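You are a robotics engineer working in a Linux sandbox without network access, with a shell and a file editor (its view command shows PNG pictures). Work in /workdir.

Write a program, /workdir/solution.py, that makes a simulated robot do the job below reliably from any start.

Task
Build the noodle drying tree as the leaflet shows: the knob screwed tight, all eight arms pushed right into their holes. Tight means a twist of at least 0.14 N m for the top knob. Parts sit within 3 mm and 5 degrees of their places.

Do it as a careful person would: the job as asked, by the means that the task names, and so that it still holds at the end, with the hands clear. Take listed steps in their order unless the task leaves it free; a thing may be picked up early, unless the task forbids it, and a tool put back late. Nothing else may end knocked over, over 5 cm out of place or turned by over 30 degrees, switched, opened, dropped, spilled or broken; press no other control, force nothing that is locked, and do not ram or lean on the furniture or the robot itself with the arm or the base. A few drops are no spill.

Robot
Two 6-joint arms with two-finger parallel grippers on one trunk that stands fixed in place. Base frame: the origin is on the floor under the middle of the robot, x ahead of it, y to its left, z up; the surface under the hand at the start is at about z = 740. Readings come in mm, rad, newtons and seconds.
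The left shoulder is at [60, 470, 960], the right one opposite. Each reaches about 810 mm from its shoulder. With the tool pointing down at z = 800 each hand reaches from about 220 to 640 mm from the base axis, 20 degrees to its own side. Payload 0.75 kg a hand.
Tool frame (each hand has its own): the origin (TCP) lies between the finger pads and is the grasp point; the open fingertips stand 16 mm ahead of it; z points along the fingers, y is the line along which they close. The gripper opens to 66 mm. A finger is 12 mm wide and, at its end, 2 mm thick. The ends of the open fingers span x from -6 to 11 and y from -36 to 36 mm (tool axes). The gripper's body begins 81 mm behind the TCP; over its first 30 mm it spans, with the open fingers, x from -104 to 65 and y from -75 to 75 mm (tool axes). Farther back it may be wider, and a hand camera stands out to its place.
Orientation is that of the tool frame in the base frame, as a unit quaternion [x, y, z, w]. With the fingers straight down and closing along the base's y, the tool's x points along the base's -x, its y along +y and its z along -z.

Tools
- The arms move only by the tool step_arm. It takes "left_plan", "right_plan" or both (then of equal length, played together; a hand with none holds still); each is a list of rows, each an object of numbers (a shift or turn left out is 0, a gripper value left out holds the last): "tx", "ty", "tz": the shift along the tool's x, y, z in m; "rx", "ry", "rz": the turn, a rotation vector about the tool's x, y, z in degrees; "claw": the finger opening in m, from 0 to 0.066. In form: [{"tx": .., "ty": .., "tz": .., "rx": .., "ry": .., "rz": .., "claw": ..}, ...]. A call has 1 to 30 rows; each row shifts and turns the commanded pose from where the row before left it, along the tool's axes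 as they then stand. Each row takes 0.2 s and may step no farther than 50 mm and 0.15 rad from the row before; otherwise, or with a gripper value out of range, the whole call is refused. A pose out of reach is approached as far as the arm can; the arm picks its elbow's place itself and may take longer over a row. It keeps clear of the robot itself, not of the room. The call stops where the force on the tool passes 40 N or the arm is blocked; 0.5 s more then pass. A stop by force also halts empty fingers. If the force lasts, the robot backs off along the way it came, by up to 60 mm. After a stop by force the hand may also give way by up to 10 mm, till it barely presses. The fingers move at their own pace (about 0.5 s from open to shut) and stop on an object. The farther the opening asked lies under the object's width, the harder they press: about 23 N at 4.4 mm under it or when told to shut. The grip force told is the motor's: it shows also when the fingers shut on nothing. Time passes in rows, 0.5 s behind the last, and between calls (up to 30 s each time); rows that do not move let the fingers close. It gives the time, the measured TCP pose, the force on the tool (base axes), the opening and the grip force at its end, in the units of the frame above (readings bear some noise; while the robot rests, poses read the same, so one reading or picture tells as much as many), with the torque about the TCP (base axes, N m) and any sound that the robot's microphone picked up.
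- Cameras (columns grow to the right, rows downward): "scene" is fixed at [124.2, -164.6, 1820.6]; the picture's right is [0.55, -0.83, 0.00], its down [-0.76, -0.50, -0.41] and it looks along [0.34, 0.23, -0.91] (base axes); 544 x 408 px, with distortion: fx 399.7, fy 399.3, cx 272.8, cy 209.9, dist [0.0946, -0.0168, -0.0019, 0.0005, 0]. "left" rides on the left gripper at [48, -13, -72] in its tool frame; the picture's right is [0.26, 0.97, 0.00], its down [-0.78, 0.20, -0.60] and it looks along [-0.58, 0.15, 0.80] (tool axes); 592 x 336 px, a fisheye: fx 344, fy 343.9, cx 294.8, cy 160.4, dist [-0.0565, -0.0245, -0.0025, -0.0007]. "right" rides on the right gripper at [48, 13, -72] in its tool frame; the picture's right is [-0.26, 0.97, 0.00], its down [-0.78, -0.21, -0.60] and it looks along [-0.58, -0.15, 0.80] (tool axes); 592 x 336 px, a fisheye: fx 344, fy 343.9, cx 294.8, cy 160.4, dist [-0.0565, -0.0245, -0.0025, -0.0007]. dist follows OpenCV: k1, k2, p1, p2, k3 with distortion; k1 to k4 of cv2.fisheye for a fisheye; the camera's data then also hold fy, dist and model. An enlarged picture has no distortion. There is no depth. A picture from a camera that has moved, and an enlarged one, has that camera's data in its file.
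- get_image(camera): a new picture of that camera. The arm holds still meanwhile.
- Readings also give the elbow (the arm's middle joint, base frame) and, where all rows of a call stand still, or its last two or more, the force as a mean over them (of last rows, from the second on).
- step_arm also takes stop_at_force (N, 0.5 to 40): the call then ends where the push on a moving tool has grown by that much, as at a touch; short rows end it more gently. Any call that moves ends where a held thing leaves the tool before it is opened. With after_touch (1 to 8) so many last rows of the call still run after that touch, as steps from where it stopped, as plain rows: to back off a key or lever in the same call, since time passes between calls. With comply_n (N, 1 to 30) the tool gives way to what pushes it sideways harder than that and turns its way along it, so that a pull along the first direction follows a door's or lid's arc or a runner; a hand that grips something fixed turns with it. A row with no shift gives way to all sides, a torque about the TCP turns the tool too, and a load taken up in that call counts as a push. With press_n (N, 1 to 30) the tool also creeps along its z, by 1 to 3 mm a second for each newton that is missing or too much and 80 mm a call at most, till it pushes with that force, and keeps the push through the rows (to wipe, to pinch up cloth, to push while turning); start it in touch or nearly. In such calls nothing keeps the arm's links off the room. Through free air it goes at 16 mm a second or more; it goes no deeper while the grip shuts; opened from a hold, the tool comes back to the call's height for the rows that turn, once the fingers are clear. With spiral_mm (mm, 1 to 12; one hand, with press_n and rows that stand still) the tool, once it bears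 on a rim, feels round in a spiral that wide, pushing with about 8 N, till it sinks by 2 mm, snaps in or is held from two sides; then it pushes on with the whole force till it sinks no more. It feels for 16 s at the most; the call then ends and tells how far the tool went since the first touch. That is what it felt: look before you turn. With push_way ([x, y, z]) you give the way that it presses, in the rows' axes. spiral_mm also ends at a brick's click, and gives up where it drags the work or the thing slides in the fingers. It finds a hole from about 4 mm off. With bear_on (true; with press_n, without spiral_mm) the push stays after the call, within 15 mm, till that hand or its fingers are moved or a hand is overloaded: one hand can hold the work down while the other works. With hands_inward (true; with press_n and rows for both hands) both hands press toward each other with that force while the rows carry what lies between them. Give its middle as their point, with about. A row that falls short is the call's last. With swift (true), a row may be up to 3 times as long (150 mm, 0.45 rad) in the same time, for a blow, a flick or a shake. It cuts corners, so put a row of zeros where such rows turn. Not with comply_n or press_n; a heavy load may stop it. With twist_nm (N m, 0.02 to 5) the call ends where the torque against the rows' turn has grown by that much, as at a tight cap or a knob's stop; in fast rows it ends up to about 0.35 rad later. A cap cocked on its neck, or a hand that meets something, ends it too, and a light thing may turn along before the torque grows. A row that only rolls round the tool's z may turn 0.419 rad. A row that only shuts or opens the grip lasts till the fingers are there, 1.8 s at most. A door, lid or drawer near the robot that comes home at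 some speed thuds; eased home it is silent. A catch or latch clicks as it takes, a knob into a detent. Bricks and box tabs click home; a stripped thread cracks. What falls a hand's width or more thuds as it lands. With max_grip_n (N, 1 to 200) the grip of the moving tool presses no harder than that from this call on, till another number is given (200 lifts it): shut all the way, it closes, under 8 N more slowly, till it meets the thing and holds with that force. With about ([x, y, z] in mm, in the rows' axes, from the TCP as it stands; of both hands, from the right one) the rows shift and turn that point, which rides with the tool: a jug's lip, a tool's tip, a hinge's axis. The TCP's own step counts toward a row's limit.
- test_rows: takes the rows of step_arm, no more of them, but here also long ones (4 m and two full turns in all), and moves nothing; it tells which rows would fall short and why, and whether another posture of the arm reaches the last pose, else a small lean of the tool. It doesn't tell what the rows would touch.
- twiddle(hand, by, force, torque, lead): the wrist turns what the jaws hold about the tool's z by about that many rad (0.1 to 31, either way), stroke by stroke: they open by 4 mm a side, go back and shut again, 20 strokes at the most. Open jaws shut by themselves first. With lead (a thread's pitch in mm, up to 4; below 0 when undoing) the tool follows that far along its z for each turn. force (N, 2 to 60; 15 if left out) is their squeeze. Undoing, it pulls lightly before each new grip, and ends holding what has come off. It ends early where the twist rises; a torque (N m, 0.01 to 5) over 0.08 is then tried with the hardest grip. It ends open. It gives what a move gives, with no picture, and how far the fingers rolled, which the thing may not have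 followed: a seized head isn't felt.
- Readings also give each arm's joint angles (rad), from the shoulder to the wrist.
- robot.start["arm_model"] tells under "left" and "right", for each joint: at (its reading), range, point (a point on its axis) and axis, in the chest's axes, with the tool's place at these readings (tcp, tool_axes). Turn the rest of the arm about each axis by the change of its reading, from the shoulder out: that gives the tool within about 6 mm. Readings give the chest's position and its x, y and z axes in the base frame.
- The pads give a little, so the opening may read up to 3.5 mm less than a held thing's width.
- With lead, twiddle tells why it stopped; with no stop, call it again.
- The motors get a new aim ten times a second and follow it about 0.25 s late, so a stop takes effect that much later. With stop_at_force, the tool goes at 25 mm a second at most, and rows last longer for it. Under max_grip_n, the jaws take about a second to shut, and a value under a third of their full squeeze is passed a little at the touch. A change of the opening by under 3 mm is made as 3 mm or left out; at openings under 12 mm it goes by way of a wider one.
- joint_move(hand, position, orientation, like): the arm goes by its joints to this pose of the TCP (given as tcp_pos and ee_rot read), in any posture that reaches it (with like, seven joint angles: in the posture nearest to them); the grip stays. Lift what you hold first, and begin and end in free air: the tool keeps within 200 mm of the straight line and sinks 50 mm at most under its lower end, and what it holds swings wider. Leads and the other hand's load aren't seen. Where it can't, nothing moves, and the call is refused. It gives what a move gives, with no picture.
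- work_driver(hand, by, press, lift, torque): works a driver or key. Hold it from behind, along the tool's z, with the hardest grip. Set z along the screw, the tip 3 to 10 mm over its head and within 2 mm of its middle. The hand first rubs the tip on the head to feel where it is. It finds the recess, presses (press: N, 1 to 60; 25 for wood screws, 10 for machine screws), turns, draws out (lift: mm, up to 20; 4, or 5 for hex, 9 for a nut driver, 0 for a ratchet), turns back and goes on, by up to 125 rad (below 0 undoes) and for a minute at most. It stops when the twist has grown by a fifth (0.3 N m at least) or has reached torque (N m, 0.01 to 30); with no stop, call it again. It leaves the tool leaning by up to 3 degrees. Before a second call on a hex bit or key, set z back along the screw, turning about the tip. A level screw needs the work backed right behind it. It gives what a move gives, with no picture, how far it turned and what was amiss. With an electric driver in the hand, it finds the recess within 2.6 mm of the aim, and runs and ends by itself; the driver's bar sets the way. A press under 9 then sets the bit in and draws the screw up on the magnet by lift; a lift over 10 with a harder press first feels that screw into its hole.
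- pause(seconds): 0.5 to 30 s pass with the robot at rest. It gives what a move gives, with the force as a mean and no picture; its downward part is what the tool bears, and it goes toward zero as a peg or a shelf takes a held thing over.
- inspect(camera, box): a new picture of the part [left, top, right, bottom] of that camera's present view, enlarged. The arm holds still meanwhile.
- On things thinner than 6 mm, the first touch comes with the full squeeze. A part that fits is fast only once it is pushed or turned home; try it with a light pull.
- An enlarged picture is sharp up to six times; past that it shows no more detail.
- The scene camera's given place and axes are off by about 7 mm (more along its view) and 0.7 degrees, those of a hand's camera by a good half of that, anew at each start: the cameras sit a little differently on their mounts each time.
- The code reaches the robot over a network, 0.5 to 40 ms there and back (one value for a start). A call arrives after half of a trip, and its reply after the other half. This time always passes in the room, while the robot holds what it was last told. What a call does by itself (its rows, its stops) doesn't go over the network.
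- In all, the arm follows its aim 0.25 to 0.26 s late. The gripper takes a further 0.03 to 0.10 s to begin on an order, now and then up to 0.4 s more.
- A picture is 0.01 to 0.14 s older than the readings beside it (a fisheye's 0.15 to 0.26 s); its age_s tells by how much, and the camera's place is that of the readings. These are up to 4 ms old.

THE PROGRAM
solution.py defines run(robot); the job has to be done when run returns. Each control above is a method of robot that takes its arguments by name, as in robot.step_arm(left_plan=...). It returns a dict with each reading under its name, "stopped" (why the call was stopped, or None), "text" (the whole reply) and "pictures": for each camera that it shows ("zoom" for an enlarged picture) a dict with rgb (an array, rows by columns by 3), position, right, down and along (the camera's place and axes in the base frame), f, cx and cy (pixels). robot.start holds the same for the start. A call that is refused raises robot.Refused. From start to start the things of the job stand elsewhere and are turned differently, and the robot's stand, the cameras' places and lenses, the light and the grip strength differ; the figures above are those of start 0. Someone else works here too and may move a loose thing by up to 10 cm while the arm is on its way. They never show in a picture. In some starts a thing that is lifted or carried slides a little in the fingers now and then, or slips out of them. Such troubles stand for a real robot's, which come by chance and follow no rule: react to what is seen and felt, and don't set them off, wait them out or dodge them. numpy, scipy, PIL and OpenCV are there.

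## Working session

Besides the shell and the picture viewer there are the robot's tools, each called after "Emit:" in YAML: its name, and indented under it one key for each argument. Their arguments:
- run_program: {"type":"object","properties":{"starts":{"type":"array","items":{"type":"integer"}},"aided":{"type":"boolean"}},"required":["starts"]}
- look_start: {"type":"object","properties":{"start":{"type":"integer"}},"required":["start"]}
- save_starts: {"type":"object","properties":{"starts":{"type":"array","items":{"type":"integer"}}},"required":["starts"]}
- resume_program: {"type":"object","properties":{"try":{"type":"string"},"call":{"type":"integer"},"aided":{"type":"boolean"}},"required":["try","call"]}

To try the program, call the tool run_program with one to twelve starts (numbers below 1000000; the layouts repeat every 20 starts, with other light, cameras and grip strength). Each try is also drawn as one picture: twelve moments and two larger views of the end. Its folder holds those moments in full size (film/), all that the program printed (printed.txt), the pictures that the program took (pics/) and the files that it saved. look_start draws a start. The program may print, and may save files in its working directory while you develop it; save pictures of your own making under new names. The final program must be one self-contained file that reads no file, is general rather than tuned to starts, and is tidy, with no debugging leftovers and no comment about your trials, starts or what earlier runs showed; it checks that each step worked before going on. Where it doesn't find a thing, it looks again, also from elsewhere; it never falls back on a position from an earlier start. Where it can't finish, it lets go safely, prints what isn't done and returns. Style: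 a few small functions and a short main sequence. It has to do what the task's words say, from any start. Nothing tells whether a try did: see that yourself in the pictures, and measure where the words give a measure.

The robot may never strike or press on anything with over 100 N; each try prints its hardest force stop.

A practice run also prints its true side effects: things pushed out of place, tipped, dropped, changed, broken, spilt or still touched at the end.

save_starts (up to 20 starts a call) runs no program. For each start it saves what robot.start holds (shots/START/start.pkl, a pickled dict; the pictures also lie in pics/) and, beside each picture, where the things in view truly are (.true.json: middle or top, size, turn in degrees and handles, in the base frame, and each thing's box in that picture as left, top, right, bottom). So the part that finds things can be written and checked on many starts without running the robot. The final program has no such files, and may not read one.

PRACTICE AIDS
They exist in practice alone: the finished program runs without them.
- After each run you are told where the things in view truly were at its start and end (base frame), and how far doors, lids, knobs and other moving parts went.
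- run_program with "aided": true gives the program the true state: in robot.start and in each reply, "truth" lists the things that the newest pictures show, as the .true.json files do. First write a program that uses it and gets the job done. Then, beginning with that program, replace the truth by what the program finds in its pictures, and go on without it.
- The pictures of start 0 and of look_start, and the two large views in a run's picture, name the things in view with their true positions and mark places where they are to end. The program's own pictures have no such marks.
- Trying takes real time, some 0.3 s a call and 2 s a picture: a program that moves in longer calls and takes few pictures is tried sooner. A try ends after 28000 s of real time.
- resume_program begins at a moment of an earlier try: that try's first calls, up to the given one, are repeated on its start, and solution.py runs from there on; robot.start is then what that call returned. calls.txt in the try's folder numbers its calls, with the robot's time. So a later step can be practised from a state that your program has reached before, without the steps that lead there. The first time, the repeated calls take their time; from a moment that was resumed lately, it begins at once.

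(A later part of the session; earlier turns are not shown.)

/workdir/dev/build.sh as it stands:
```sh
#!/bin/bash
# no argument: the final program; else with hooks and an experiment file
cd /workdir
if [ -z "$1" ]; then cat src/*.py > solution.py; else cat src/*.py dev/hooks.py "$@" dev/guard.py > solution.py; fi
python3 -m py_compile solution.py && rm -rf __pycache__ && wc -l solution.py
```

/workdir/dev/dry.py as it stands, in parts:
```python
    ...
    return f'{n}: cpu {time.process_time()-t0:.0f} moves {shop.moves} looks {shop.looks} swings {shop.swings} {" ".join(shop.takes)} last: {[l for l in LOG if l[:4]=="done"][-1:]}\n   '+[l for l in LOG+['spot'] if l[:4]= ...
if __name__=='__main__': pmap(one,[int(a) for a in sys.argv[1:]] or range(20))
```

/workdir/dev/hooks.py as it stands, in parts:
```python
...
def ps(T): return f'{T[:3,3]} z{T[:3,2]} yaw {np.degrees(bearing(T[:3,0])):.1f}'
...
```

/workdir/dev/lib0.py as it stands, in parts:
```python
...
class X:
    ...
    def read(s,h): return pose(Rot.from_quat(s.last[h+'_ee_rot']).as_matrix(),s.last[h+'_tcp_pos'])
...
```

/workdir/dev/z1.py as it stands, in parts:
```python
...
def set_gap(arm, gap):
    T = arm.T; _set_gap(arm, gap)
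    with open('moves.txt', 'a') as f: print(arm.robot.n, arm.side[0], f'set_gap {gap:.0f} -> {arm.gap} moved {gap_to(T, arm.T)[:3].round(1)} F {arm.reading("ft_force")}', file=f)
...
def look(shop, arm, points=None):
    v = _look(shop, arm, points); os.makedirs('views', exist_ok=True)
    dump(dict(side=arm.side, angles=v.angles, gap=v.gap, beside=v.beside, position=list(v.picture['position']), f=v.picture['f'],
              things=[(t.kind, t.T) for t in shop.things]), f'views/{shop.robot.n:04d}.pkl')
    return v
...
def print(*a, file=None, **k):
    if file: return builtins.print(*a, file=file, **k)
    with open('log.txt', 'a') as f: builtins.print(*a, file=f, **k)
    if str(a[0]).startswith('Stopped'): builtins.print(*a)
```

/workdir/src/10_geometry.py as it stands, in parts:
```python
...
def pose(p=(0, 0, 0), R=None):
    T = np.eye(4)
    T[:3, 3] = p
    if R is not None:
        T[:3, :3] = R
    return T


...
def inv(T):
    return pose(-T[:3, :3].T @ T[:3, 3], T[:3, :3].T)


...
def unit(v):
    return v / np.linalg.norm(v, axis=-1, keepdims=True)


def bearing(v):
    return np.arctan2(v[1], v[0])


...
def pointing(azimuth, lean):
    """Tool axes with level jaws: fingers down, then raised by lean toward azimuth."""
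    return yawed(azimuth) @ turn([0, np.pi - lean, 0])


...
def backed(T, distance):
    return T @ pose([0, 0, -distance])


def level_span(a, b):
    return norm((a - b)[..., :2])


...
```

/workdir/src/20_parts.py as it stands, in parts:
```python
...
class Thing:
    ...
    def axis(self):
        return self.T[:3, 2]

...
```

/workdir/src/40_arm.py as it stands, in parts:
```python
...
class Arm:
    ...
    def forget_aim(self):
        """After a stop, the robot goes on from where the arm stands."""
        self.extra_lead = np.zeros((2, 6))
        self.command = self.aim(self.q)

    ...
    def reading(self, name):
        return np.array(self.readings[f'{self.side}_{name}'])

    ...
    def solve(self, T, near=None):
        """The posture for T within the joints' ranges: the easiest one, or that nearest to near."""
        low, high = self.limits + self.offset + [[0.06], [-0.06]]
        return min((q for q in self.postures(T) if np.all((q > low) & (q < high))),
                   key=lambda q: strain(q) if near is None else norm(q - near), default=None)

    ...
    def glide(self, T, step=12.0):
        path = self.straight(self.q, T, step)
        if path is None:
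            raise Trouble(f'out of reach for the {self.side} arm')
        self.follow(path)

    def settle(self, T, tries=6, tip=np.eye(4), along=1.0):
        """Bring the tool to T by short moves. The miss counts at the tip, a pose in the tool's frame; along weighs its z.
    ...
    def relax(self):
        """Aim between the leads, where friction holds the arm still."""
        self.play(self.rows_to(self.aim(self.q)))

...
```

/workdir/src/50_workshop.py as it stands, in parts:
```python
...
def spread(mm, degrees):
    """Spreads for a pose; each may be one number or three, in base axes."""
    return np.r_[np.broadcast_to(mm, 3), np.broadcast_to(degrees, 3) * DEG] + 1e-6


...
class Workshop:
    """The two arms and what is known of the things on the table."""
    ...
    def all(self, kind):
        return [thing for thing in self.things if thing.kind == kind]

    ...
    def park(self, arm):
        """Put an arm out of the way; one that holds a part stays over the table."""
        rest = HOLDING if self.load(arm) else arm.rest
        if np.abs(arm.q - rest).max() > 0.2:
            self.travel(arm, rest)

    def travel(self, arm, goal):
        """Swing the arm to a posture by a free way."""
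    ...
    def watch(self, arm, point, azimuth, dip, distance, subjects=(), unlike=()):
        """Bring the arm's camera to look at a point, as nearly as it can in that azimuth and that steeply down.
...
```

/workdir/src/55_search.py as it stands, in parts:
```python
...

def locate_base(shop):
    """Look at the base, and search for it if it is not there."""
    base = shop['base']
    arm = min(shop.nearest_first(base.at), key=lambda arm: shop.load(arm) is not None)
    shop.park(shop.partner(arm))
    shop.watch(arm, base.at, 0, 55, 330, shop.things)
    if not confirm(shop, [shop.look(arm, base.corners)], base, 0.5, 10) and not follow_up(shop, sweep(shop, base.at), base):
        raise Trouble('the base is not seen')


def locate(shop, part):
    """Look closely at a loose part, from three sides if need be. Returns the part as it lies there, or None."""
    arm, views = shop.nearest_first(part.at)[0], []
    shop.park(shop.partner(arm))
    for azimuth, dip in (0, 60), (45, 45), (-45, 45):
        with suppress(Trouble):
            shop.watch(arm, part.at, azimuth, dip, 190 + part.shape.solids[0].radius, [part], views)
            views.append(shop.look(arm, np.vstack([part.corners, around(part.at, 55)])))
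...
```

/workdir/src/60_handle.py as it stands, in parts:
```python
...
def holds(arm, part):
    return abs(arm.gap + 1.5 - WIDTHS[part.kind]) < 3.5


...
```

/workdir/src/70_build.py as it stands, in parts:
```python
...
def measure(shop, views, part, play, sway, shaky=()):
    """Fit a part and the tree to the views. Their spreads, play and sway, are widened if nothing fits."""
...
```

```bash
cd /workdir; sed -n '/CHECKPOINT 9 /,$p' runs/043_start0/log.txt | grep -v "fit locate\|locate dowel\|^     gap\|fit take\|\] base \[" | cut -c1-230 | head -130
```

```text
CHECKPOINT 9 at call 713 t=1289 cpu=72
[720 t1305 c72] take dowel right lean 90 h 4 open 25 at [541.35 -83.58 762.82]
       fit sight base 0.81 d [-1.5   0.45 -0.24] [ 0.    0.   -0.71] | dowel 0.91 d [-0.59 -3.85  2.35] [ 0.01  0.04 -0.09]
       fit height_seen base 0.00 d [-0.31  0.41 -0.05] [0. 0. 0.] | dowel 0.80 d [ 0.    0.02 -0.2 ] [ 0.02  0.08 -0.04]
[762 t1371 c74]   height 10.2 off [0.12 1.08] F [18.6 14.7 -5.7]  | TRUE dowel [515.0, 74.0, 884.0] y-12.0 t41 [877.0, 891.0]
       fit height_seen base 0.00 d [-1.76 -0.39  0.04] [0. 0. 0.] | dowel 0.83 d [-0.02 -0.08  0.21] [ 0.01  0.05 -0.05]
[765 t1374 c75]   height -0.2 off [-0.03  1.05] F [17.6 14.  -6.2]  | TRUE dowel [503.0, 75.0, 884.0] y-12.0 t41 [878.0, 891.0]
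       fit is_seated base 0.80 d [0.76 0.01 0.  ] [ 0.   -0.   -0.15] | dowel 0.84 d [-3.84  2.53 -0.05] [-0.   -0.    1.29]
[779 t1406 c75] seated dowel True [0. 0. 0.]  | TRUE post [425.0, 92.0, 863.0] y-102.0 t0 [748.0, 977.0] | TRUE dowel [504.0, 75.0, 881.0] y-12.0 t40 [872.0, 891.0]
CHECKPOINT 10 at call 779 t=1406 cpu=75
[785 t1422 c76] take dowel right lean 55 h 20 open 25 at [ 541.81 -118.37  762.93]
[803 t1454 c78] take dowel left lean 60 h 27 open 25 at [ 529.7    -0.68 1030.52]
       fit sight base 0.82 d [ 1.64 -0.46 -0.6 ] [-0.   -0.   -0.07] | dowel 0.86 d [-1.38 -0.94 -1.17] [-0.23  0.05  0.7 ]
       fit height_seen base 0.00 d [0.91 0.73 0.24] [0. 0. 0.] | dowel 0.88 d [ 0.03 -0.01  0.15] [-0.13  0.03  0.02]
[845 t1529 c80]   height 8.0 off [0.14 1.03] F [-9.1  4.3  1.5]  | TRUE dowel [444.0, 181.0, 884.0] y78.0 t14 [878.0, 889.0]
       fit height_seen base 0.00 d [ 0.48 -0.35  0.11] [0. 0. 0.] | dowel 0.86 d [ 0.01 -0.    0.27] [-0.48  0.1   0.06]
[848 t1533 c80]   height -1.2 off [0.76 0.52] F [-10.    4.8   2.3]  | TRUE dowel [443.0, 172.0, 883.0] y77.0 t14 [877.0, 890.0]
       fit is_seated base 0.72 d [-0.18 -0.82  0.  ] [ 0.   -0.    0.16] | dowel 0.83 d [0.07 0.46 0.  ] [ 0.   -0.    0.91]
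[858 t1556 c81] seated dowel True [0. 0. 0.]  | TRUE post [425.0, 92.0, 863.0] y-102.0 t0 [748.0, 977.0] | TRUE dowel [443.0, 172.0, 881.0] y77.0 t16 [872.0, 890.0]
CHECKPOINT 11 at call 858 t=1556 cpu=81
[864 t1570 c82] take dowel right lean 60 h 20 open 25 at [ 542.6  -153.56  763.33]
       fit sight base 0.83 d [-0.36  0.28 -0.44] [-0.   -0.    0.06] | dowel 0.91 d [ 0.38 -0.08 -0.4 ] [ 0.15 -0.03  0.3 ]
       fit height_seen base 0.84 d [ 0.12 -0.24  0.14] [0. 0. 0.] | dowel 0.83 d [ 0.25 -0.07  0.74] [ 1.35 -0.3  -0.39]
[899 t1625 c83]   height 8.1 off [ 0.94 -0.4 ] F [-12.3 -11.2  -0.2]  | TRUE dowel [406.0, 4.0, 883.0] y77.0 t16 [876.0, 890.0]
       fit height_seen base 0.81 d [-0.32  0.71  0.37] [ 0.  0. -0.] | dowel 0.79 d [ 0.2  -0.06  0.64] [ 1.66 -0.36 -0.46]
[902 t1629 c84]   height 0.8 off [0.39 2.82] F [-13.3 -17.3   2. ]  | TRUE dowel [410.0, 11.0, 884.0] y77.0 t15 [876.0, 891.0]
       fit is_seated base 0.73 d [1.64 2.71 0.  ] [ 0.   -0.   -0.16] | dowel 0.00 d [2.1  4.99 0.  ] [0.   0.   1.63]
[916 t1659 c84] seated dowel True [0. 0. 0.]  | TRUE post [426.0, 94.0, 863.0] y-101.0 t1 [748.0, 977.0] | TRUE dowel [408.0, 8.0, 879.0] y77.0 t17 [869.0, 890.0]
CHECKPOINT 12 at call 916 t=1659 cpu=84
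[923 t1675 c85] take dowel right lean 60 h 20 open 25 at [ 542.81 -189.07  763.41]
       fit sight base 0.78 d [-0.94 -3.22 -0.85] [-0.   -0.    0.05] | dowel 0.83 d [ 0.4   0.46 -1.76] [0.25 1.3  0.59]
       fit height_seen base 0.52 d [ 0.32  0.8  -0.2 ] [-0.  0.  0.] | dowel 0.75 d [-0.11 -0.38  0.15] [-0.03 -0.13 -0.1 ]
[964 t1743 c88]   height 14.5 off [ 1.7  -1.64] F [ 3.6 24.6 -2.5]  | TRUE dowel [334.0, 116.0, 881.0] y-13.0 t16 [876.0, 887.0]
       fit height_seen base 0.69 d [-0.29 -1.76  0.03] [-0. -0.  0.] | dowel 0.75 d [-0.33 -0.37 -0.21] [-0.22 -1.06 -0.65]
[967 t1748 c88]   height 13.5 off [ 2.28 -2.59] F [ 5.5 29.8 -0.3]  | TRUE dowel [335.0, 116.0, 881.0] y-12.0 t15 [874.0, 889.0]
Trying again: the dowel did not go in.
     at counted>mount>seat_part>enter
       fit sight base 0.79 d [-1.22 -0.15  0.3 ] [-0.   -0.   -0.16] | dowel 0.62 d [ 0.97  1.06 -1.03] [0.33 1.5  0.85]
       fit height_seen base 0.68 d [ 0.12  0.57 -0.  ] [-0.  0.  0.] | dowel 0.69 d [-0.38 -0.5  -0.23] [-0.27 -1.07 -1.07]
[1007 t1824 c92]   height 11.6 off [3.23 0.56] F [ 0.5 11.7  5.1]  | TRUE dowel [336.0, 117.0, 882.0] y-15.0 t15 [874.0, 890.0]
       fit height_seen base 0.06 d [ 3.81 -0.84  0.86] [-0.  0.  0.] | dowel 0.68 d [-0.28 -0.46 -0.02] [-0.19 -0.71 -0.72]
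[1010 t1828 c92]   height 6.8 off [ 3.64 -1.24] F [ 1.4 13.4 -3.3]  | TRUE dowel [345.0, 115.0, 883.0] y-15.0 t14 [875.0, 891.0]
       fit height_seen base 0.00 d [1.22 0.45 0.18] [-0.  0.  0.] | dowel 0.73 d [-0.   -0.    0.06] [-0.04 -0.15 -0.27]
[1013 t1831 c92]   height 3.2 off [2.2  0.78] F [ 5.5 30.7 -0.1]  | TRUE dowel [349.0, 113.0, 884.0] y-13.0 t15 [878.0, 891.0]
       fit height_seen base 0.00 d [0.98 1.14 0.04] [0. 0. 0.] | dowel 0.75 d [0.13 0.09 0.3 ] [ 0.06  0.24 -0.21]
       fit height_seen base 0.00 d [ 5.16 -0.75 -0.69] [0. 0. 0.] | dowel 0.73 d [0.   0.21 0.44] [ 0.04  0.16 -0.16]
[1016 t1836 c93]   height 4.0 off [-0.7   0.99] F [-14.2 -28.2  -2.9]  | TRUE dowel [354.0, 115.0, 886.0] y-14.0 t15 [880.0, 892.0]
       fit is_seated base 0.82 d [-3.45 -0.08  0.  ] [-0.   -0.    0.23] | dowel 0.00 d [-4.45 -3.24 -0.  ] [ 0.   -0.   -2.32]
[1028 t1866 c94] seated dowel False [0.   0.   4.99]  | TRUE post [427.0, 92.0, 863.0] y-103.0 t0 [748.0, 977.0] | TRUE dowel [348.0, 115.0, 881.0] y-17.0 t18 [872.0, 890.0]
[1028 t1866 c94] take dowel left lean 60 h 20 open 25 at [347.06 120.61 884.  ]
Trying again: the dowel is no longer where it was.
     at counted>mount>fetch>pick>take
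       fit is_seated base 0.86 d [ 1.45 -0.2   0.  ] [ 0.   -0.   -0.19] | dowel 0.00 d [ 1.22 -0.89  0.  ] [ 0.   -0.   -0.51]
[1041 t1882 c95] seated dowel True [ 0. -0. -0.]  | TRUE post [427.0, 92.0, 863.0] y-103.0 t0 [748.0, 977.0] | TRUE dowel [348.0, 115.0, 881.0] y-17.0 t18 [872.0, 890.0]
CHECKPOINT 13 at call 1041 t=1882 cpu=95
[1047 t1897 c96] take dowel right lean 55 h 20 open 25 at [ 543.75 -222.26  763.29]
[1066 t1930 c97] take dowel left lean 60 h 27 open 25 at [ 536.03   -0.71 1027.22]
       fit sight base 0.70 d [-4.07  0.25 -2.24] [ 0.    0.   -0.25] | dowel 0.73 d [-2.52 -1.41 -1.25] [-0.26  0.56 -2.38]
       fit height_seen base 0.00 d [-1.57  3.45  0.93] [0. 0. 0.] | dowel 0.74 d [-0.08  0.14 -1.19] [-0.28  0.58  0.09]
[1114 t2011 c100]   height 9.8 off [ 2.29 -4.39] F [19.8 -5.1 -0.3]  | TRUE dowel [509.0, 133.0, 945.0] y27.0 t59 [938.0, 953.0]
       fit height_seen base 0.00 d [-0.27  0.67  0.75] [-0. -0.  0.] | dowel 0.83 d [-0.01  0.02 -0.32] [-0.09  0.17  0.05]
       fit height_seen base 0.00 d [-8.68 -3.57  2.15] [-0. -0.  0.] | dowel 0.83 d [ 0.1  -0.19 -0.45] [-0.15  0.29  0.32]
[1117 t2015 c100]   height 12.4 off [ 2.19 -9.38] F [21.1 -5.2  0.8]  | TRUE dowel [501.0, 135.0, 948.0] y29.0 t60 [942.0, 954.0]
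       fit height_seen base 0.00 d [-3.32 -1.39  0.42] [0. 0. 0.] | dowel 0.83 d [ 0.03 -0.03 -0.26] [ 0.52 -0.78 -0.07]
[1120 t2020 c101]   height 9.9 off [-1.26 -5.95] F [22.4 -1.3  0. ]  | TRUE dowel [491.0, 140.0, 952.0] y39.0 t62 [943.0, 960.0]
       fit height_seen base 0.00 d [-2.73 -2.13  0.19] [0. 0. 0.] | dowel 0.80 d [ 0.04 -0.04 -0.46] [ 0.72 -0.9  -0.07]
[1123 t2025 c101]   height 9.3 off [-2.33 -0.84] F [21.7  1.3 -0.6]  | TRUE dowel [485.0, 144.0, 953.0] y45.0 t63 [943.0, 962.0]
       fit is_seated base 0.49 d [-2.53  1.63  0.  ] [0.   0.   0.41] | dowel 0.41 d [-3.8  -6.36 -0.  ] [ 0.    0.   -5.66]
       fit is_seated base 0.22 d [16.19  5.    0.  ] [ 0.    0.   -1.72] | dowel 0.75 d [14.55 -4.65  0.  ] [-0.    0.   -6.84]
Trying again: the dowel or the tree is not seen where it should be.
     at counted>mount>is_seated>measure
[1137 t2051 c103] sweep [405.11  90.04 756.  ]
[1167 t2094 c104] take dowel right lean 70 h 26 open 25 at [ 544.34 -257.04  763.35]
[1182 t2120 c105] take dowel left lean 60 h 42 open 25 at [ 530.96   -1.54 1026.59]
       fit sight base 0.77 d [-1.31  0.09 -0.09] [-0.    0.   -0.11] | dowel 0.90 d [-2.07 -0.61 -0.05] [-0.   -0.    0.38]
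       fit height_seen base 0.00 d [ 0.61 -0.01 -0.11] [-0.  0. -0.] | dowel 0.85 d [ 0.01 -0.02  0.03] [-0.06  0.1   0.09]
[1230 t2203 c108]   height 8.4 off [ 0.23 -0.7 ] F [22.3 -7.5  0.3]  | TRUE dowel [501.0, 141.0, 947.0] y33.0 t61 [941.0, 954.0]
       fit height_seen base 0.00 d [-1.05 -1.87 -0.32] [-0.  0.  0.] | dowel 0.84 d [-0.06  0.08 -0.14] [-0.03  0.04  0.03]
[1233 t2207 c108]   height -1.2 off [-0.5   1.84] F [12.5 -4.  -0.1]  | TRUE dowel [491.0, 135.0, 948.0] y33.0 t62 [941.0, 954.0]
       fit is_seated base 0.75 d [ 1.1  -0.03  0.  ] [ 0.  -0.   0.2] | dowel 0.73 d [ 0.91 -0.86  0.  ] [ 0.   0.  -0.6]
[1243 t2228 c109] seated dowel True [ 0.  0. -0.]  | TRUE post [425.0, 92.0, 862.0] y-101.0 t0 [748.0, 977.0] | TRUE dowel [493.0, 138.0, 945.0] y34.0 t65 [936.0, 954.0]
CHECKPOINT 14 at call 1243 t=2228 cpu=109
[1249 t2242 c110] take dowel right lean 75 h 17 open 25 at [ 544.38 -291.95  763.37]
       fit sight base 0.73 d [ 0.67  1.   -1.55] [0.  0.  0.2] | dowel 0.86 d [ 0.68  0.49 -1.12] [-0.29 -0.19  0.29]
       fit height_seen base 0.00 d [-1.32  5.06 -0.39] [ 0. -0.  0.] | dowel 0.87 d [0.18 0.1  0.29] [ 0.53  0.33 -0.44]
[1283 t2297 c112]   height 14.4 off [ 0.19 -5.93] F [-12.  -12.9  -2.4]  | TRUE dowel [473.0, 14.0, 946.0] y122.0 t28 [938.0, 955.0]
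       fit height_seen base 0.00 d [ 1.36 -3.6  -0.09] [0. 0. 0.] | dowel 0.85 d [0.16 0.11 0.29] [ 0.24  0.16 -0.2 ]
[1286 t2302 c112]   height 4.9 off [0.61 3.49] F [-15.3 -14.6  -2.8]  | TRUE dowel [474.0, 21.0, 946.0] y126.0 t27 [938.0, 955.0]
       fit height_seen base 0.00 d [-1.8   1.09  0.01] [0. 0. 0.] | dowel 0.82 d [-0.26 -0.16 -0.26] [ 0.28  0.18 -0.21]
[1289 t2306 c112]   height 2.8 off [1.28 2.05] F [17.4 15.   1.3]  | TRUE dowel [469.0, 23.0, 946.0] y124.0 t27 [937.0, 955.0]
       fit height_seen base 0.00 d [-1.    1.24  0.07] [0. 0. 0.] | dowel 0.77 d [0.17 0.1  0.4 ] [ 0.41  0.25 -0.3 ]
[1292 t2309 c113]   height 2.6 off [1.9 1.5] F [-3.8 -7.9 -0.3]  | TRUE dowel [468.0, 24.0, 946.0] y124.0 t28 [936.0, 955.0]
       fit height_seen base 0.00 d [-0.77  2.73 -0.03] [0. 0. 0.] | dowel 0.83 d [-0.07 -0.04 -0.01] [-0.11 -0.07  0.15]
[1295 t2314 c113]   height 1.1 off [-0.23  1.  ] F [-0.2 -5.5  3.9]  | TRUE dowel [467.0, 28.0, 947.0] y124.0 t28 [939.0, 956.0]
       fit is_seated base 0.80 d [ 1.64 -2.81  0.  ] [-0.   0.   0.1] | dowel 0.00 d [2.89 3.28 0.  ] [-0.    0.    4.35]
[1307 t2343 c114] seated dowel False [0.   0.   4.95]  | TRUE post [425.0, 92.0, 863.0] y-101.0 t0 [748.0, 977.0] | TRUE dowel [473.0, 22.0, 944.0] y124.0 t19 [933.0, 954.0]
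[1309 t2351 c115] take dowel right lean 60 h 20 open 25 at [470.96  25.58 948.  ]
Trying again: no place for the left camera.
     at counted>mount>seat_part>sight>watch
       fit sight base 0.76 d [-0.12 -1.51 -0.74] [-0.   -0.    0.15] | dowel 0.88 d [ 5.17 -0.92 -4.33] [-0.65 -0.46 -0.36]
       fit height_seen base 0.00 d [-0.86  4.72 -0.1 ] [ 0. -0.  0.] | dowel 0.82 d [0.11 0.07 0.38] [ 0.77  0.5  -0.67]
[1357 t2440 c118]   height 14.1 off [ 0.94 -0.29] F [-13.  -12.3  -0.7]  | TRUE dowel [475.0, 15.0, 947.0] y124.0 t30 [938.0, 955.0]
       fit height_seen base 0.00 d [ 0.1  -5.3   0.46] [-0. -0.  0.] | dowel 0.83 d [-0.06 -0.04  0.13] [ 0.09  0.06 -0.04]
[1360 t2445 c119]   height 4.3 off [2.17 2.29] F [-15.6 -11.7  -1.8]  | TRUE dowel [473.0, 20.0, 946.0] y125.0 t30 [938.0, 954.0]
       fit height_seen base 0.00 d [-1.33  2.18 -0.51] [-0. -0.  0.] | dowel 0.82 d [-0.42 -0.29 -0.43] [-0.45 -0.3   0.51]
[1363 t2448 c119]   height -0.9 off [-1.67  0.58] F [ 5.2  2.6 -4.3]  | TRUE dowel [467.0, 26.0, 949.0] y124.0 t30 [943.0, 955.0]
       fit is_seated base 0.80 d [ 0.25 -0.44  0.  ] [-0.    0.   -0.21] | dowel 0.00 d [0.73 1.37 0.  ] [-0.  -0.   1.3]
[1375 t2478 c120] seated dowel True [0. 0. 0.]  | TRUE post [425.0, 92.0, 863.0] y-101.0 t0 [748.0, 977.0] | TRUE dowel [471.0, 24.0, 945.0] y124.0 t36 [935.0, 955.0]
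CHECKPOINT 15 at call 1375 t=2478 cpu=120
[1381 t2492 c120] take dowel right lean 90 h 4 open 25 at [ 545.11 -327.17  763.35]
       fit sight base 0.74 d [-0.02 -0.31  0.53] [ 0.   -0.    0.16] | dowel 0.79 d [0.33 0.15 0.28] [ 0.04  0.05 -0.1 ]
       fit height_seen base 0.00 d [ 2.87 -6.04  1.14] [0. 0. 0.] | dowel 0.79 d [-0.07 -0.14  0.1 ] [ 0.02  0.02 -0.13]
[1427 t2576 c125]   height 16.1 off [0.36 8.97] F [ 5.7 24.3 -2.2]  | TRUE dowel [375.0, 169.0, 948.0] y123.0 t59 [942.0, 955.0]
       fit height_seen base 0.00 d [ 2.79  2.65 -0.38] [ 0. -0.  0.] | dowel 0.64 d [ 0.03  0.02 -0.21] [0.5  0.26 0.1 ]
[1430 t2581 c125]   height 5.7 off [-0.06  6.89] F [ 7.4 21.1 -2.2]  | TRUE dowel [387.0, 166.0, 949.0] y118.0 t56 [942.0, 955.0]
       fit height_seen base 0.00 d [-1.12 -0.08  0.4 ] [0. 0. 0.] | dowel 0.67 d [-0.04 -0.02  0.26] [0.21 0.1  0.04]
[1433 t2585 c126]   height 0.8 off [ 0.01 -4.08] F [ -9.7 -25.2   0.2]  | TRUE dowel [393.0, 163.0, 949.0] y117.0 t55 [942.0, 955.0]
       fit is_seated base 0.81 d [0.41 2.36 0.  ] [ 0.    0.   -0.31] | dowel 0.59 d [ 0.04  0.67 -0.  ] [ 0.   -0.   -1.21]
[1448 t2627 c128] seated dowel True [ 0. -0. -0.]  | TRUE post [426.0, 91.0, 863.0] y-102.0 t1 [748.0, 977.0] | TRUE dowel [385.0, 166.0, 944.0] y118.0 t88 [935.0, 953.0]
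CHECKPOINT 16 at call 1448 t=2627 cpu=128
[1448 t2627 c128] sweep [477.92 146.29 740.  ]
Trying again: no hand can take the dowel.
     at counted>mount>fetch>pick
Trying again: no hand can take the dowel.
     at counted>mount>fetch>pick
Trying again: no hand can take the dowel.
     at counted>mount>fetch>pick
Trying again: no hand can take the dowel.
     at counted>mount>fetch>pick
Trying again: no hand can take the dowel.
```

```bash
cd /workdir; cp -r src bak/src5; cat dev/guard.py; cat dev/lib.py; cat > dev/e1.py <<'EOF'

RESUME = ('043_start0', 13)
def tr(shop, tag):
    T = shop.robot.get_image(camera='scene').get('truth', [])
    post = next((np.array(t['centre']) for t in T if t['name'] == 'square post'), None)
    hub = next((np.array(t['centre']) for t in T if t['name'] == 'dark hub'), post)
    builtins.print(tag, 'FL', shop.left.reading('ft_force'), 'FR', shop.right.reading('ft_force'), 'gaps', shop.left.gap, shop.right.gap, 'snd', shop.left.readings.get('sound'), 'hub', hub,
                   [(round(float(level_span(np.array(t['centre']), hub)), 1), t['centre'][2], t['foot_top_z'], t['yaw']) for t in T if t['name'] == 'dowel arm' and t['centre'][2] > 800])
def run(robot):
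    shop = Workshop(robot)
    tr(shop, 'start')
    ds = [t for t in shop.all('dowel') if t.carrier]
    goals = {}
    for arm in shop.left, shop.right:
        shop.park(arm)
    for arm in shop.left, shop.right:
        d = max(ds, key=lambda t: arm.sign * t.axis[1])
        out = unit(d.axis * [1, 1, 0])
        T = pose(d.at + [0, 0, -1.5] + (0 if arm is shop.left else 5) * out, pointing(bearing(-out), np.pi / 2))
        goals[arm] = T
        arm.set_gap(25)
        shop.travel(arm, arm.solve(backed(T, 100)))
        arm.glide(backed(T, 20), 6); arm.settle(backed(T, 8)); arm.relax(); arm.set_gap(0)
        tr(shop, 'gripped ' + arm.side)
    pic = shop.robot.inspect(camera='scene', box=[120, 100, 400, 330])
    for k in range(14):
        rows = [{'tz': 0.002}] * 4 + [{}] * 2
        r = shop.robot.step_arm(left_plan=rows, right_plan=rows); shop.left.readings.update(r)
        tr(shop, f'push {k} {r["stopped"]} {shop.left.T[:3,3]} {shop.right.T[:3,3]}')
        if r['stopped']:
            builtins.print(r['text']); break
    for arm in shop.left, shop.right: arm.forget_aim()
    for arm in shop.left, shop.right: arm.relax()
    for arm in shop.left, shop.right: arm.set_gap(25)
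    tr(shop, 'opened')
    for arm in shop.left, shop.right: arm.glide(backed(arm.T, 100))
    tr(shop, 'away')
EOF
dev/build.sh dev/z1.py dev/e1.py
```

```text
_run = run
def run(robot):
    try: _run(robot)
    except Exception:
        if SHOP: checkpoint(SHOP[0], 'crash')
        raise
import glob,sys,pickle,json,os
for _f in sorted(glob.glob('/workdir/src/*.py')): exec(compile(open(_f).read(),_f,'exec'))
sys.path.insert(0,'/workdir/dev')
from mont import mont
np.set_printoptions(precision=2,suppress=True,linewidth=170)
def shot(n): return pickle.load(open(f'/workdir/shots/{n}/start.pkl','rb'))
def rect(v,x=(150,1000),y=(-700,750),z=740,res=3):
    X,Y=np.meshgrid(np.arange(x[1],x[0],-res),np.arange(y[1],y[0],-res),indexing='ij')
    p=v.pixels_of(np.stack([X,Y,0*X+z],-1)).astype(np.float32)
    im=cv2.remap(v.picture['rgb'][:,:,::-1].copy(),p,None,cv2.INTER_CUBIC)
    for a in range(200,x[1],100):
        for b in range(-700,y[1],100): cv2.circle(im,(int((y[1]-b)/res),int((x[1]-a)/res)),2 if (b==0 or a==500) else 1,(255,0,0),-1)
    return im
exec(compile(open('/workdir/dev/hooks.py').read(),'hooks','exec'))
2040 solution.py
```

View /workdir/runs/043_start0/film.png

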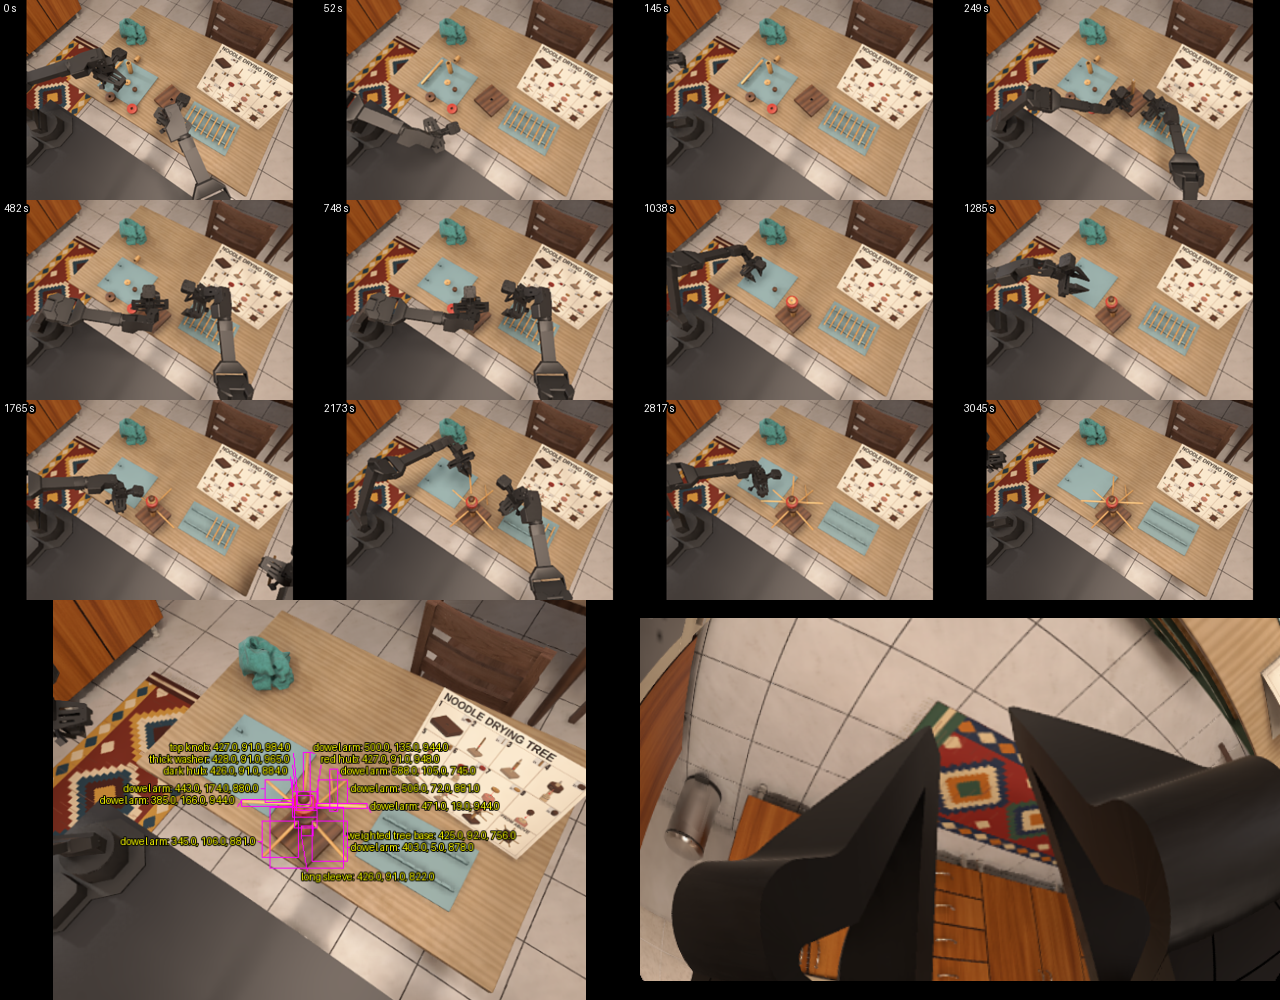

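Emit:
resume_program:
  try: "043_start0"
  call: 1041
  aided: true

```text
start 0: the program ran to its end; ended at 1965 s after 60 calls; force stops 1, the hardest at 40 N; side effects: hw tree post on the floor; hw tree long on the floor; hw tree short on the floor; hw tree hub0 on the floor; hw tree hub1 on the floor; hw tree washer on the floor; picture: runs/044_start0/film.png
truly, at the start (base frame, mm): weighted tree base middle [566.0, 54.0, 756.0], turned -13.0 degrees; square post middle [538.0, 475.0, 765.0], turned -90.0 degrees; long sleeve middle [599.0, 385.0, 798.0], turned 36.0 degrees; dark hub middle [385.0, 378.0, 757.0], turned -66.0 degrees; short sleeve middle [701.0, 406.0, 755.0], turned 93.0 degrees; red hub middle [394.0, 221.0, 758.0], turned 139.0 degrees; thick washer middle [524.0, 355.0, 752.0], turned -26.0 degrees; dowel arm middle [544.0, -85.0, 762.0], turned 1.0 degrees; dowel arm middle [544.0, -120.0, 762.0], turned 1.0 degrees; dowel arm middle [545.0, -155.0, 762.0], turned 1.0 degrees; dowel arm middle [545.0, -190.0, 762.0], turned 1.0 degrees; dowel arm middle [545.0, -225.0, 762.0], turned 1.0 degrees; dowel arm middle [546.0, -260.0, 762.0], turned 1.0 degrees; dowel arm middle [546.0, -295.0, 762.0], turned 1.0 degrees; dowel arm middle [546.0, -330.0, 762.0], turned 1.0 degrees; top knob middle [505.0, 283.0, 762.0], turned -111.0 degrees
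truly, at the end (base frame, mm): weighted tree base middle [410.0, 60.0, 756.0], turned -9.0 degrees; square post middle [88.0, 516.0, 29.0], turned 125.0 degrees; long sleeve middle [-44.0, 592.0, 16.0], turned -29.0 degrees; dark hub middle [106.0, 528.0, 29.0], turned -54.0 degrees; short sleeve middle [132.0, 547.0, 29.0], turned 125.0 degrees; red hub middle [158.0, 566.0, 30.0], turned 125.0 degrees; thick washer middle [172.0, 575.0, 29.0], turned -54.0 degrees; dowel arm middle [544.0, 96.0, 5.0], turned 63.0 degrees; dowel arm middle [432.0, 149.0, 770.0], turned 87.0 degrees; dowel arm middle [399.0, -108.0, 745.0], turned 61.0 degrees; dowel arm middle [338.0, 209.0, 5.0], turned 175.0 degrees; dowel arm middle [545.0, -224.0, 762.0], turned 1.0 degrees; dowel arm middle [546.0, -259.0, 762.0], turned 0.0 degrees; dowel arm middle [546.0, -294.0, 762.0], turned 1.0 degrees; dowel arm middle [547.0, -329.0, 762.0], turned 1.0 degrees; top knob middle [187.0, 586.0, 30.0], turned -12.0 degrees
[441.75 129.27 883.  ] [422.86  48.73 884.39] FL [-2.4  2.2  0.2] FR [-11.1 -18.5   3.2] gaps 0.0 0.0 snd None hub [421.  78. 896.] [(82.2, 893.0, [885.0, 902.0], -9.0), (85.1, 891.0, [882.0, 901.0], -13.0)]
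push 7 None [439.91 122.47 882.86] [425.32  55.9  884.97] FL [-4.7  3.5  0.7] FR [-10.9 -19.4   3.8] gaps 0.0 0.0 snd None hub [420.  83. 897.] [(81.9, 895.0, [886.0, 903.0], -8.0), (84.7, 892.0, [883.0, 902.0], -12.0)]
push 8 None [441.88 120.09 882.55] [430.12  62.04 883.46] FL [-2.   7.2  0.8] FR [-13.1 -22.9   3.4] gaps 0.0 0.0 snd None hub [419.  85. 898.] [(83.0, 896.0, [888.0, 904.0], -8.0), (84.5, 892.0, [882.0, 902.0], -12.0)]
push 9 None [443.25 116.62 882.62] [434.95  67.13 880.92] FL [-7.  12.1  2.3] FR [-12.7 -25.7   3.5] gaps 0.0 0.0 snd None hub [418.  85. 898.] [(82.2, 898.0, [892.0, 904.0], -9.0), (84.7, 891.0, [879.0, 902.0], -13.0)]
push 10 stopped in row 6 (right hand): the force on the tool passed its limit at 40 N (the readings are from after the stop); the commanded pose is now the measured one [441.7  107.29 883.95] [436.09  76.1  878.5 ] FL [ 5.  -2.  -0.9] FR [4.1 4.8 1.7] gaps 0.0 0.0 snd None hub [387. 117. 876.] [(81.0, 904.0, [875.0, 934.0], -16.0)]
time_s: 1955.8
left_tcp_pos: [449.7, 107.7, 884.2]
left_ee_rot: [0.577, 0.421, -0.544, 0.441]
left_ft_force: [5.0, -2.0, -0.9]
left_mean force: [-6.47, 12.58, 3.7]
left_moment: [0.18, 0.0, -0.02]
left_finger_gap: 0.0
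left_grip_force: 18.3
left_joint angles: [0.367, 0.871, 0.0, 1.52, 1.635, 1.482, -2.443]
left_elbow: [309.9, 373.9, 1107.9]
right_tcp_pos: [453.7, 63.1, 883.9]
right_ee_rot: [-0.375, 0.609, 0.396, 0.576]
right_ft_force: [4.1, 4.8, 1.7]
right_mean force: [-14.06, -27.66, 1.97]
right_moment: [-0.37, 0.13, -0.03]
right_finger_gap: 0.0
right_grip_force: 16.7
right_joint angles: [0.843, 0.864, 0.0, 1.534, -0.419, -0.848, 0.328]
right_elbow: [238.1, -271.1, 1109.0]
left joints allow a turn about the tool's z of: [0.524, -5.411]
right joints allow a turn about the tool's z of: [2.618, -3.316]
chest position: [-0.2, 0.0, 960.1]
chest axes: [[1.0, 0.0, 0.0], [0.0, 1.0, 0.0], [0.0, 0.0, 1.0]]
stops so far: 1, the hardest at 40 N
stopped in row 6 (right hand): the force on the tool passed its limit at 40 N (the readings are from after the stop); the commanded pose is now the measured one
opened FL [ 1.2 -2.5 -1.1] FR [8.3 2.5 0.1] gaps 23.8 23.8 snd None hub [106. 528.  29.] []
away FL [-10.6   0.6   5.8] FR [  8.1   9.1 -10. ] gaps 25.0 25.0 snd None hub [106. 528.  29.] []
```

```bash
cd /workdir; head -12 runs/044_start0/printed.txt | cut -c1-330; cat runs/044_start0/moves.txt | cut -c1-200
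```

```text
start FL [-10.4  11.3  -7.3] FR [ 2.4 -1.1  0.8] gaps 24.8 20.9 snd None hub [427.  92. 884.] [(81.7, 881.0, [871.0, 891.0], -16.0), (84.9, 880.0, [870.0, 890.0], 75.0), (89.2, 878.0, [866.0, 890.0], 72.0), (82.3, 881.0, [872.0, 890.0], -17.0)]
gripped left FL [-7.9  1.1  1.5] FR [ 1.3 -1.6 -1.1] gaps 0.0 20.9 snd None hub [411.  36. 884.] [(82.0, 881.0, [872.0, 891.0], -13.0), (82.0, 881.0, [872.0, 890.0], -13.0)]
gripped right FL [-4.1  1.5  0.9] FR [-2.3 -7.4 -3.3] gaps 0.0 0.0 snd None hub [414.  45. 885.] [(82.4, 882.0, [872.0, 891.0], -10.0), (84.4, 882.0, [874.0, 891.0], -14.0)]
push 0 None [455.26 174.93 883.67] [401.23   5.79 885.01] FL [-1.2  1.1 -0.5] FR [-11.2 -17.6   4.4] gaps 0.0 0.0 snd None hub [418.  49. 887.] [(82.4, 882.0, [871.0, 893.0], -10.0), (84.4, 886.0, [879.0, 893.0], -14.0)]
push 1 None [453.93 168.32 883.83] [404.36  14.14 890.45] FL [ 2.5  0.8 -1.5] FR [-12.8 -19.6   6.2] gaps 0.0 0.0 snd None hub [422.  58. 890.] [(81.4, 884.0, [873.0, 896.0], -10.0), (85.4, 890.0, [884.0, 896.0], -14.0)]
push 2 None [451.49 159.93 883.38] [406.76  22.99 894.83] FL [ 4.3  0.9 -1.1] FR [-11.2 -18.6   7.9] gaps 0.0 0.0 snd None hub [424.  68. 893.] [(81.6, 887.0, [875.0, 898.0], -10.0), (84.2, 893.0, [887.0, 899.0], -14.0)]
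push 3 None [449.25 152.14 883.13] [409.51  30.67 895.69] FL [ 6.1 -0.6 -1.6] FR [-11.7 -19.2   8.7] gaps 0.0 0.0 snd None hub [426.  76. 895.] [(81.4, 888.0, [876.0, 900.0], -10.0), (84.2, 895.0, [890.0, 900.0], -14.0)]
push 4 None [446.82 144.97 883.09] [412.96  37.48 895.07] FL [ 1.1  0.6 -0.7] FR [-13.1 -18.3   8.4] gaps 0.0 0.0 snd None hub [428.  83. 896.] [(81.4, 890.0, [878.0, 902.0], -10.0), (85.1, 897.0, [891.0, 902.0], -13.0)]
push 5 None [444.39 137.07 882.75] [417.24  43.77 888.29] FL [ 3.9  0.2 -1. ] FR [-11.1 -19.    5.3] gaps 0.0 0.0 snd None hub [425.  80. 896.] [(81.4, 892.0, [881.0, 902.0], -11.0), (85.6, 894.0, [887.0, 902.0], -14.0)]
push 6 None [441.75 129.27 883.  ] [422.86  48.73 884.39] FL [-2.4  2.2  0.2] FR [-11.1 -18.5   3.2] gaps 0.0 0.0 snd None hub [421.  78. 896.] [(82.2, 893.0, [885.0, 902.0], -9.0), (85.1, 891.0, [882.0, 901.0], -13.0)]
push 7 None [439.91 122.47 882.86] [425.32  55.9  884.97] FL [-4.7  3.5  0.7] FR [-10.9 -19.4   3.8] gaps 0.0 0.0 snd None hub [420.  83. 897.] [(81.9, 895.0, [886.0, 903.0], -8.0), (84.7, 892.0, [883.0, 902.0], -12.0)]
push 8 None [441.88 120.09 882.55] [430.12  62.04 883.46] FL [-2.   7.2  0.8] FR [-13.1 -22.9   3.4] gaps 0.0 0.0 snd None hub [419.  85. 898.] [(83.0, 896.0, [888.0, 904.0], -8.0), (84.5, 892.0, [882.0, 902.0], -12.0)]
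1044 l run>park>travel len 464.9 miss [ 1.5  0.6 -0.7] 0.2 dq [-0.01  0.46 -0.21  0.16 -0.06 -0.08] F [5.  3.6 3. ] gap 24.8
1045 l set_gap 25 -> 24.8 moved [-0.1 -0.  -0.1] F [5.3 2.9 3.5]
1048 l run>run>travel len 455.1 miss [ 0.3  0.4 -0.2] 0.5 dq [-0.05 -0.18  0.04 -0.29 -0.29 -0.09] F [-3.6  0.6 -0.8] gap 24.8
1049 l run>run>glide len 80.4 miss [10.4 12.   6.2] 2.0 dq [-1.75 -0.75 -0.38 -0.23 -0.1  -0.06] F [14.9  8.6 -4.4] gap 25.0
1050 l run>run>settle len 28.0 miss [ 8.9 10.3  1.9] 1.8 dq [-1.53 -0.16 -0.07  0.26 -0.09 -0.15] F [13.6  8.  -1.1] gap 25.0
1051 l run>run>settle len 13.7 miss [ 8.7 10.9  1.2] 1.7 dq [-1.59  0.06 -0.14  0.28  0.18 -0.05] F [ 5.4 11.8 -0.6] gap 25.0
1052 l run>run>settle len 14.0 miss [8.2 9.9 1.5] 1.4 dq [-1.45 -0.05 -0.25  0.02  0.07  0.24] F [-1.1 13.1  2.2] gap 25.0
1053 l run>run>settle len 13.0 miss [8.7 9.5 1.5] 1.4 dq [-1.41 -0.07 -0.41 -0.08 -0.08  0.5 ] F [12.6 13.8 -0.8] gap 25.0
1054 l run>run>settle len 13.0 miss [7.5 9.4 0.6] 1.3 dq [-1.37  0.07 -0.29 -0.04  0.1  -0.19] F [12.8 14.1 -0.2] gap 25.0
1055 l run>run>settle len 12.0 miss [6.9 9.2 0.5] 1.4 dq [-1.33 -0.06  0.01  0.05 -0.03 -0.12] F [ 8.7 16.6 -0.5] gap 25.0
1057 l set_gap 0 -> 0.0 moved [-4.1 -5.7 -0.2] F [-7.9  1.1  1.5]
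1059 r set_gap 25 -> 24.8 moved [-0.2 -0.2 -0. ] F [ 1.1 -3.6  1.7]
1061 r run>run>travel len 268.6 miss [ 0.5 -0.5  1.5] 0.3 dq [ 0.14 -0.1  -0.09 -0.99 -0.08  0.99] F [1.5 1.9 5.3] gap 24.8
1063 r run>run>travel len 401.0 miss [ 0.7 -0.3  0.6] 0.4 dq [ 0.29 -0.22 -0.11  0.68  0.39 -0.17] F [ 0.2 -0.2  6.1] gap 24.8
1064 r run>run>glide len 80.1 miss [ 0.5  0.8 -0.5] 0.3 dq [-0.03  0.08 -0.21  0.03  0.26 -0.37] F [-7.4 -9.4  5.8] gap 24.8
1065 r run>run>settle len 10.9 miss [ 2.1 -0.8  0.9] 0.2 dq [ 0.32 -0.09 -0.17  0.46  0.18 -0.49] F [-5.6 -9.5 -1.5] gap 25.2
1066 r run>run>settle len 2.3 miss [ 1.2 -0.3 -0.3] 0.3 dq [ 0.01 -0.01 -0.03 -0.28  0.24  0.03] F [ 2.  -2.6 -3.9] gap 25.0
1067 r run>run>settle len 1.2 miss [ 0.9 -0.2 -0.4] 0.3 dq [ 0.02 -0.05 -0.02 -0.13  0.35  0.03] F [-2.3 -4.  -3.2] gap 25.2
1069 r set_gap 0 -> 0.0 moved [ 2.3 -1.5 -0.2] F [-2.3 -7.4 -3.3]
1096 l set_gap 25 -> 24.7 moved [-2.2 -1.4 -0.1] F [ 3.2 -3.5 -1.6]
1097 r set_gap 25 -> 23.8 moved [ 8.7 -6.2 -0.2] F [8.3 2.5 0.1]
1099 l run>run>glide len 100.0 miss [-0.2  1.4 -5.4] 1.1 dq [-0.19  0.52  0.39  0.21 -0.27  0.08] F [-12.9   1.5   5.2] gap 25.0
1100 r run>run>glide len 100.0 miss [ 0.3 -1.6 -2.4] 0.6 dq [ 0.21  0.2   0.13  0.24 -0.12 -0.47] F [  8.1   9.1 -10. ] gap 25.0
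```

View /workdir/runs/044_start0/film.png

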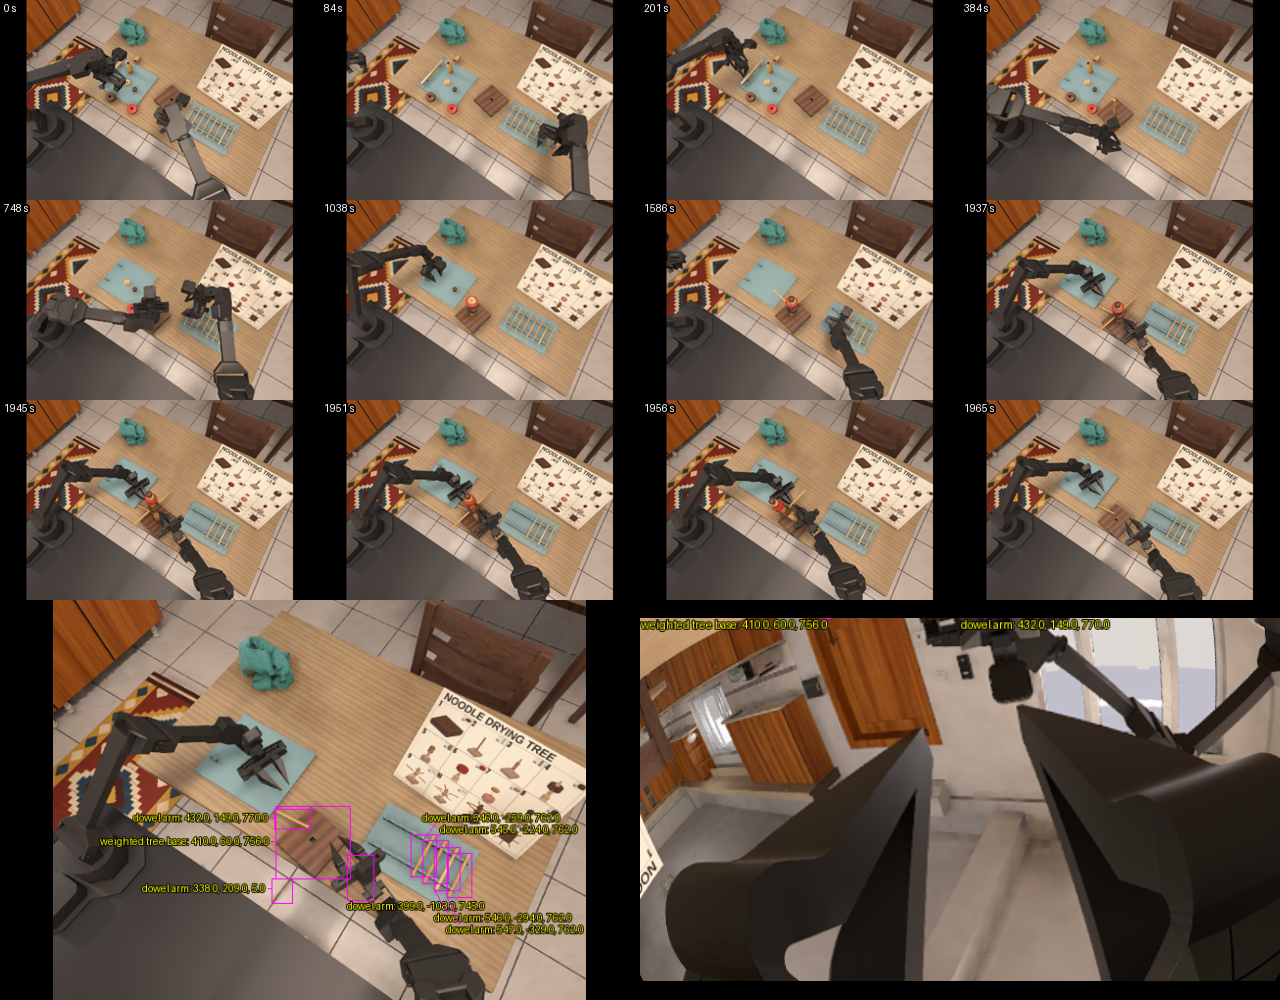

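```bash
cd /workdir; python3 - <<'EOF'
s=open('dev/e1.py').read()
a=s.index("    for arm in shop.left, shop.right:\n        d = max"); b=s.index("    pic = shop")
s=s[:a]+'''    locate_base(shop)
    for arm in shop.left, shop.right:
        d = max(ds, key=lambda t: arm.sign * t.axis[1])
        views = []
        for az, dip in (0, 70), (40, 30):
            shop.watch(arm, d.at, az, dip, 260, shop.things, views)
            views.append(shop.look(arm, d.corners))
        measure(shop, views, d, spread(4, 3), spread([3, 3, 0], [0, 0, 1]), views[1:])
        out = unit(d.axis * [1, 1, 0])
        T = pose(d.at + [0, 0, 0.5], pointing(bearing(-out), np.pi / 2))
        builtins.print(arm.side, ps(d.T), 'rel hub', (inv(shop['dark hub'].T) @ d.T)[:3, 3])
        arm.set_gap(45)
        shop.travel(arm, arm.solve(backed(T, 110)))
        arm.glide(backed(T, 25), 6); arm.settle(backed(T, 12)); arm.relax(); arm.set_gap(0)
        tr(shop, 'gripped ' + arm.side)
        if arm.gap < 5: return
'''+s[b:]
s=s.replace("{'tz': 0.002}","{'tz': 0.0015}").replace("range(14)","range(20)")
s=s.replace("        if r['stopped']:\n            builtins.print(r['text']); break","        if r['stopped'] or not holds(shop.left, ds[0]) or not holds(shop.right, ds[0]): break")
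open('dev/e1.py','w').write(s)
EOF
dev/build.sh dev/z1.py dev/e1.py
```

```text
2046 solution.py
```

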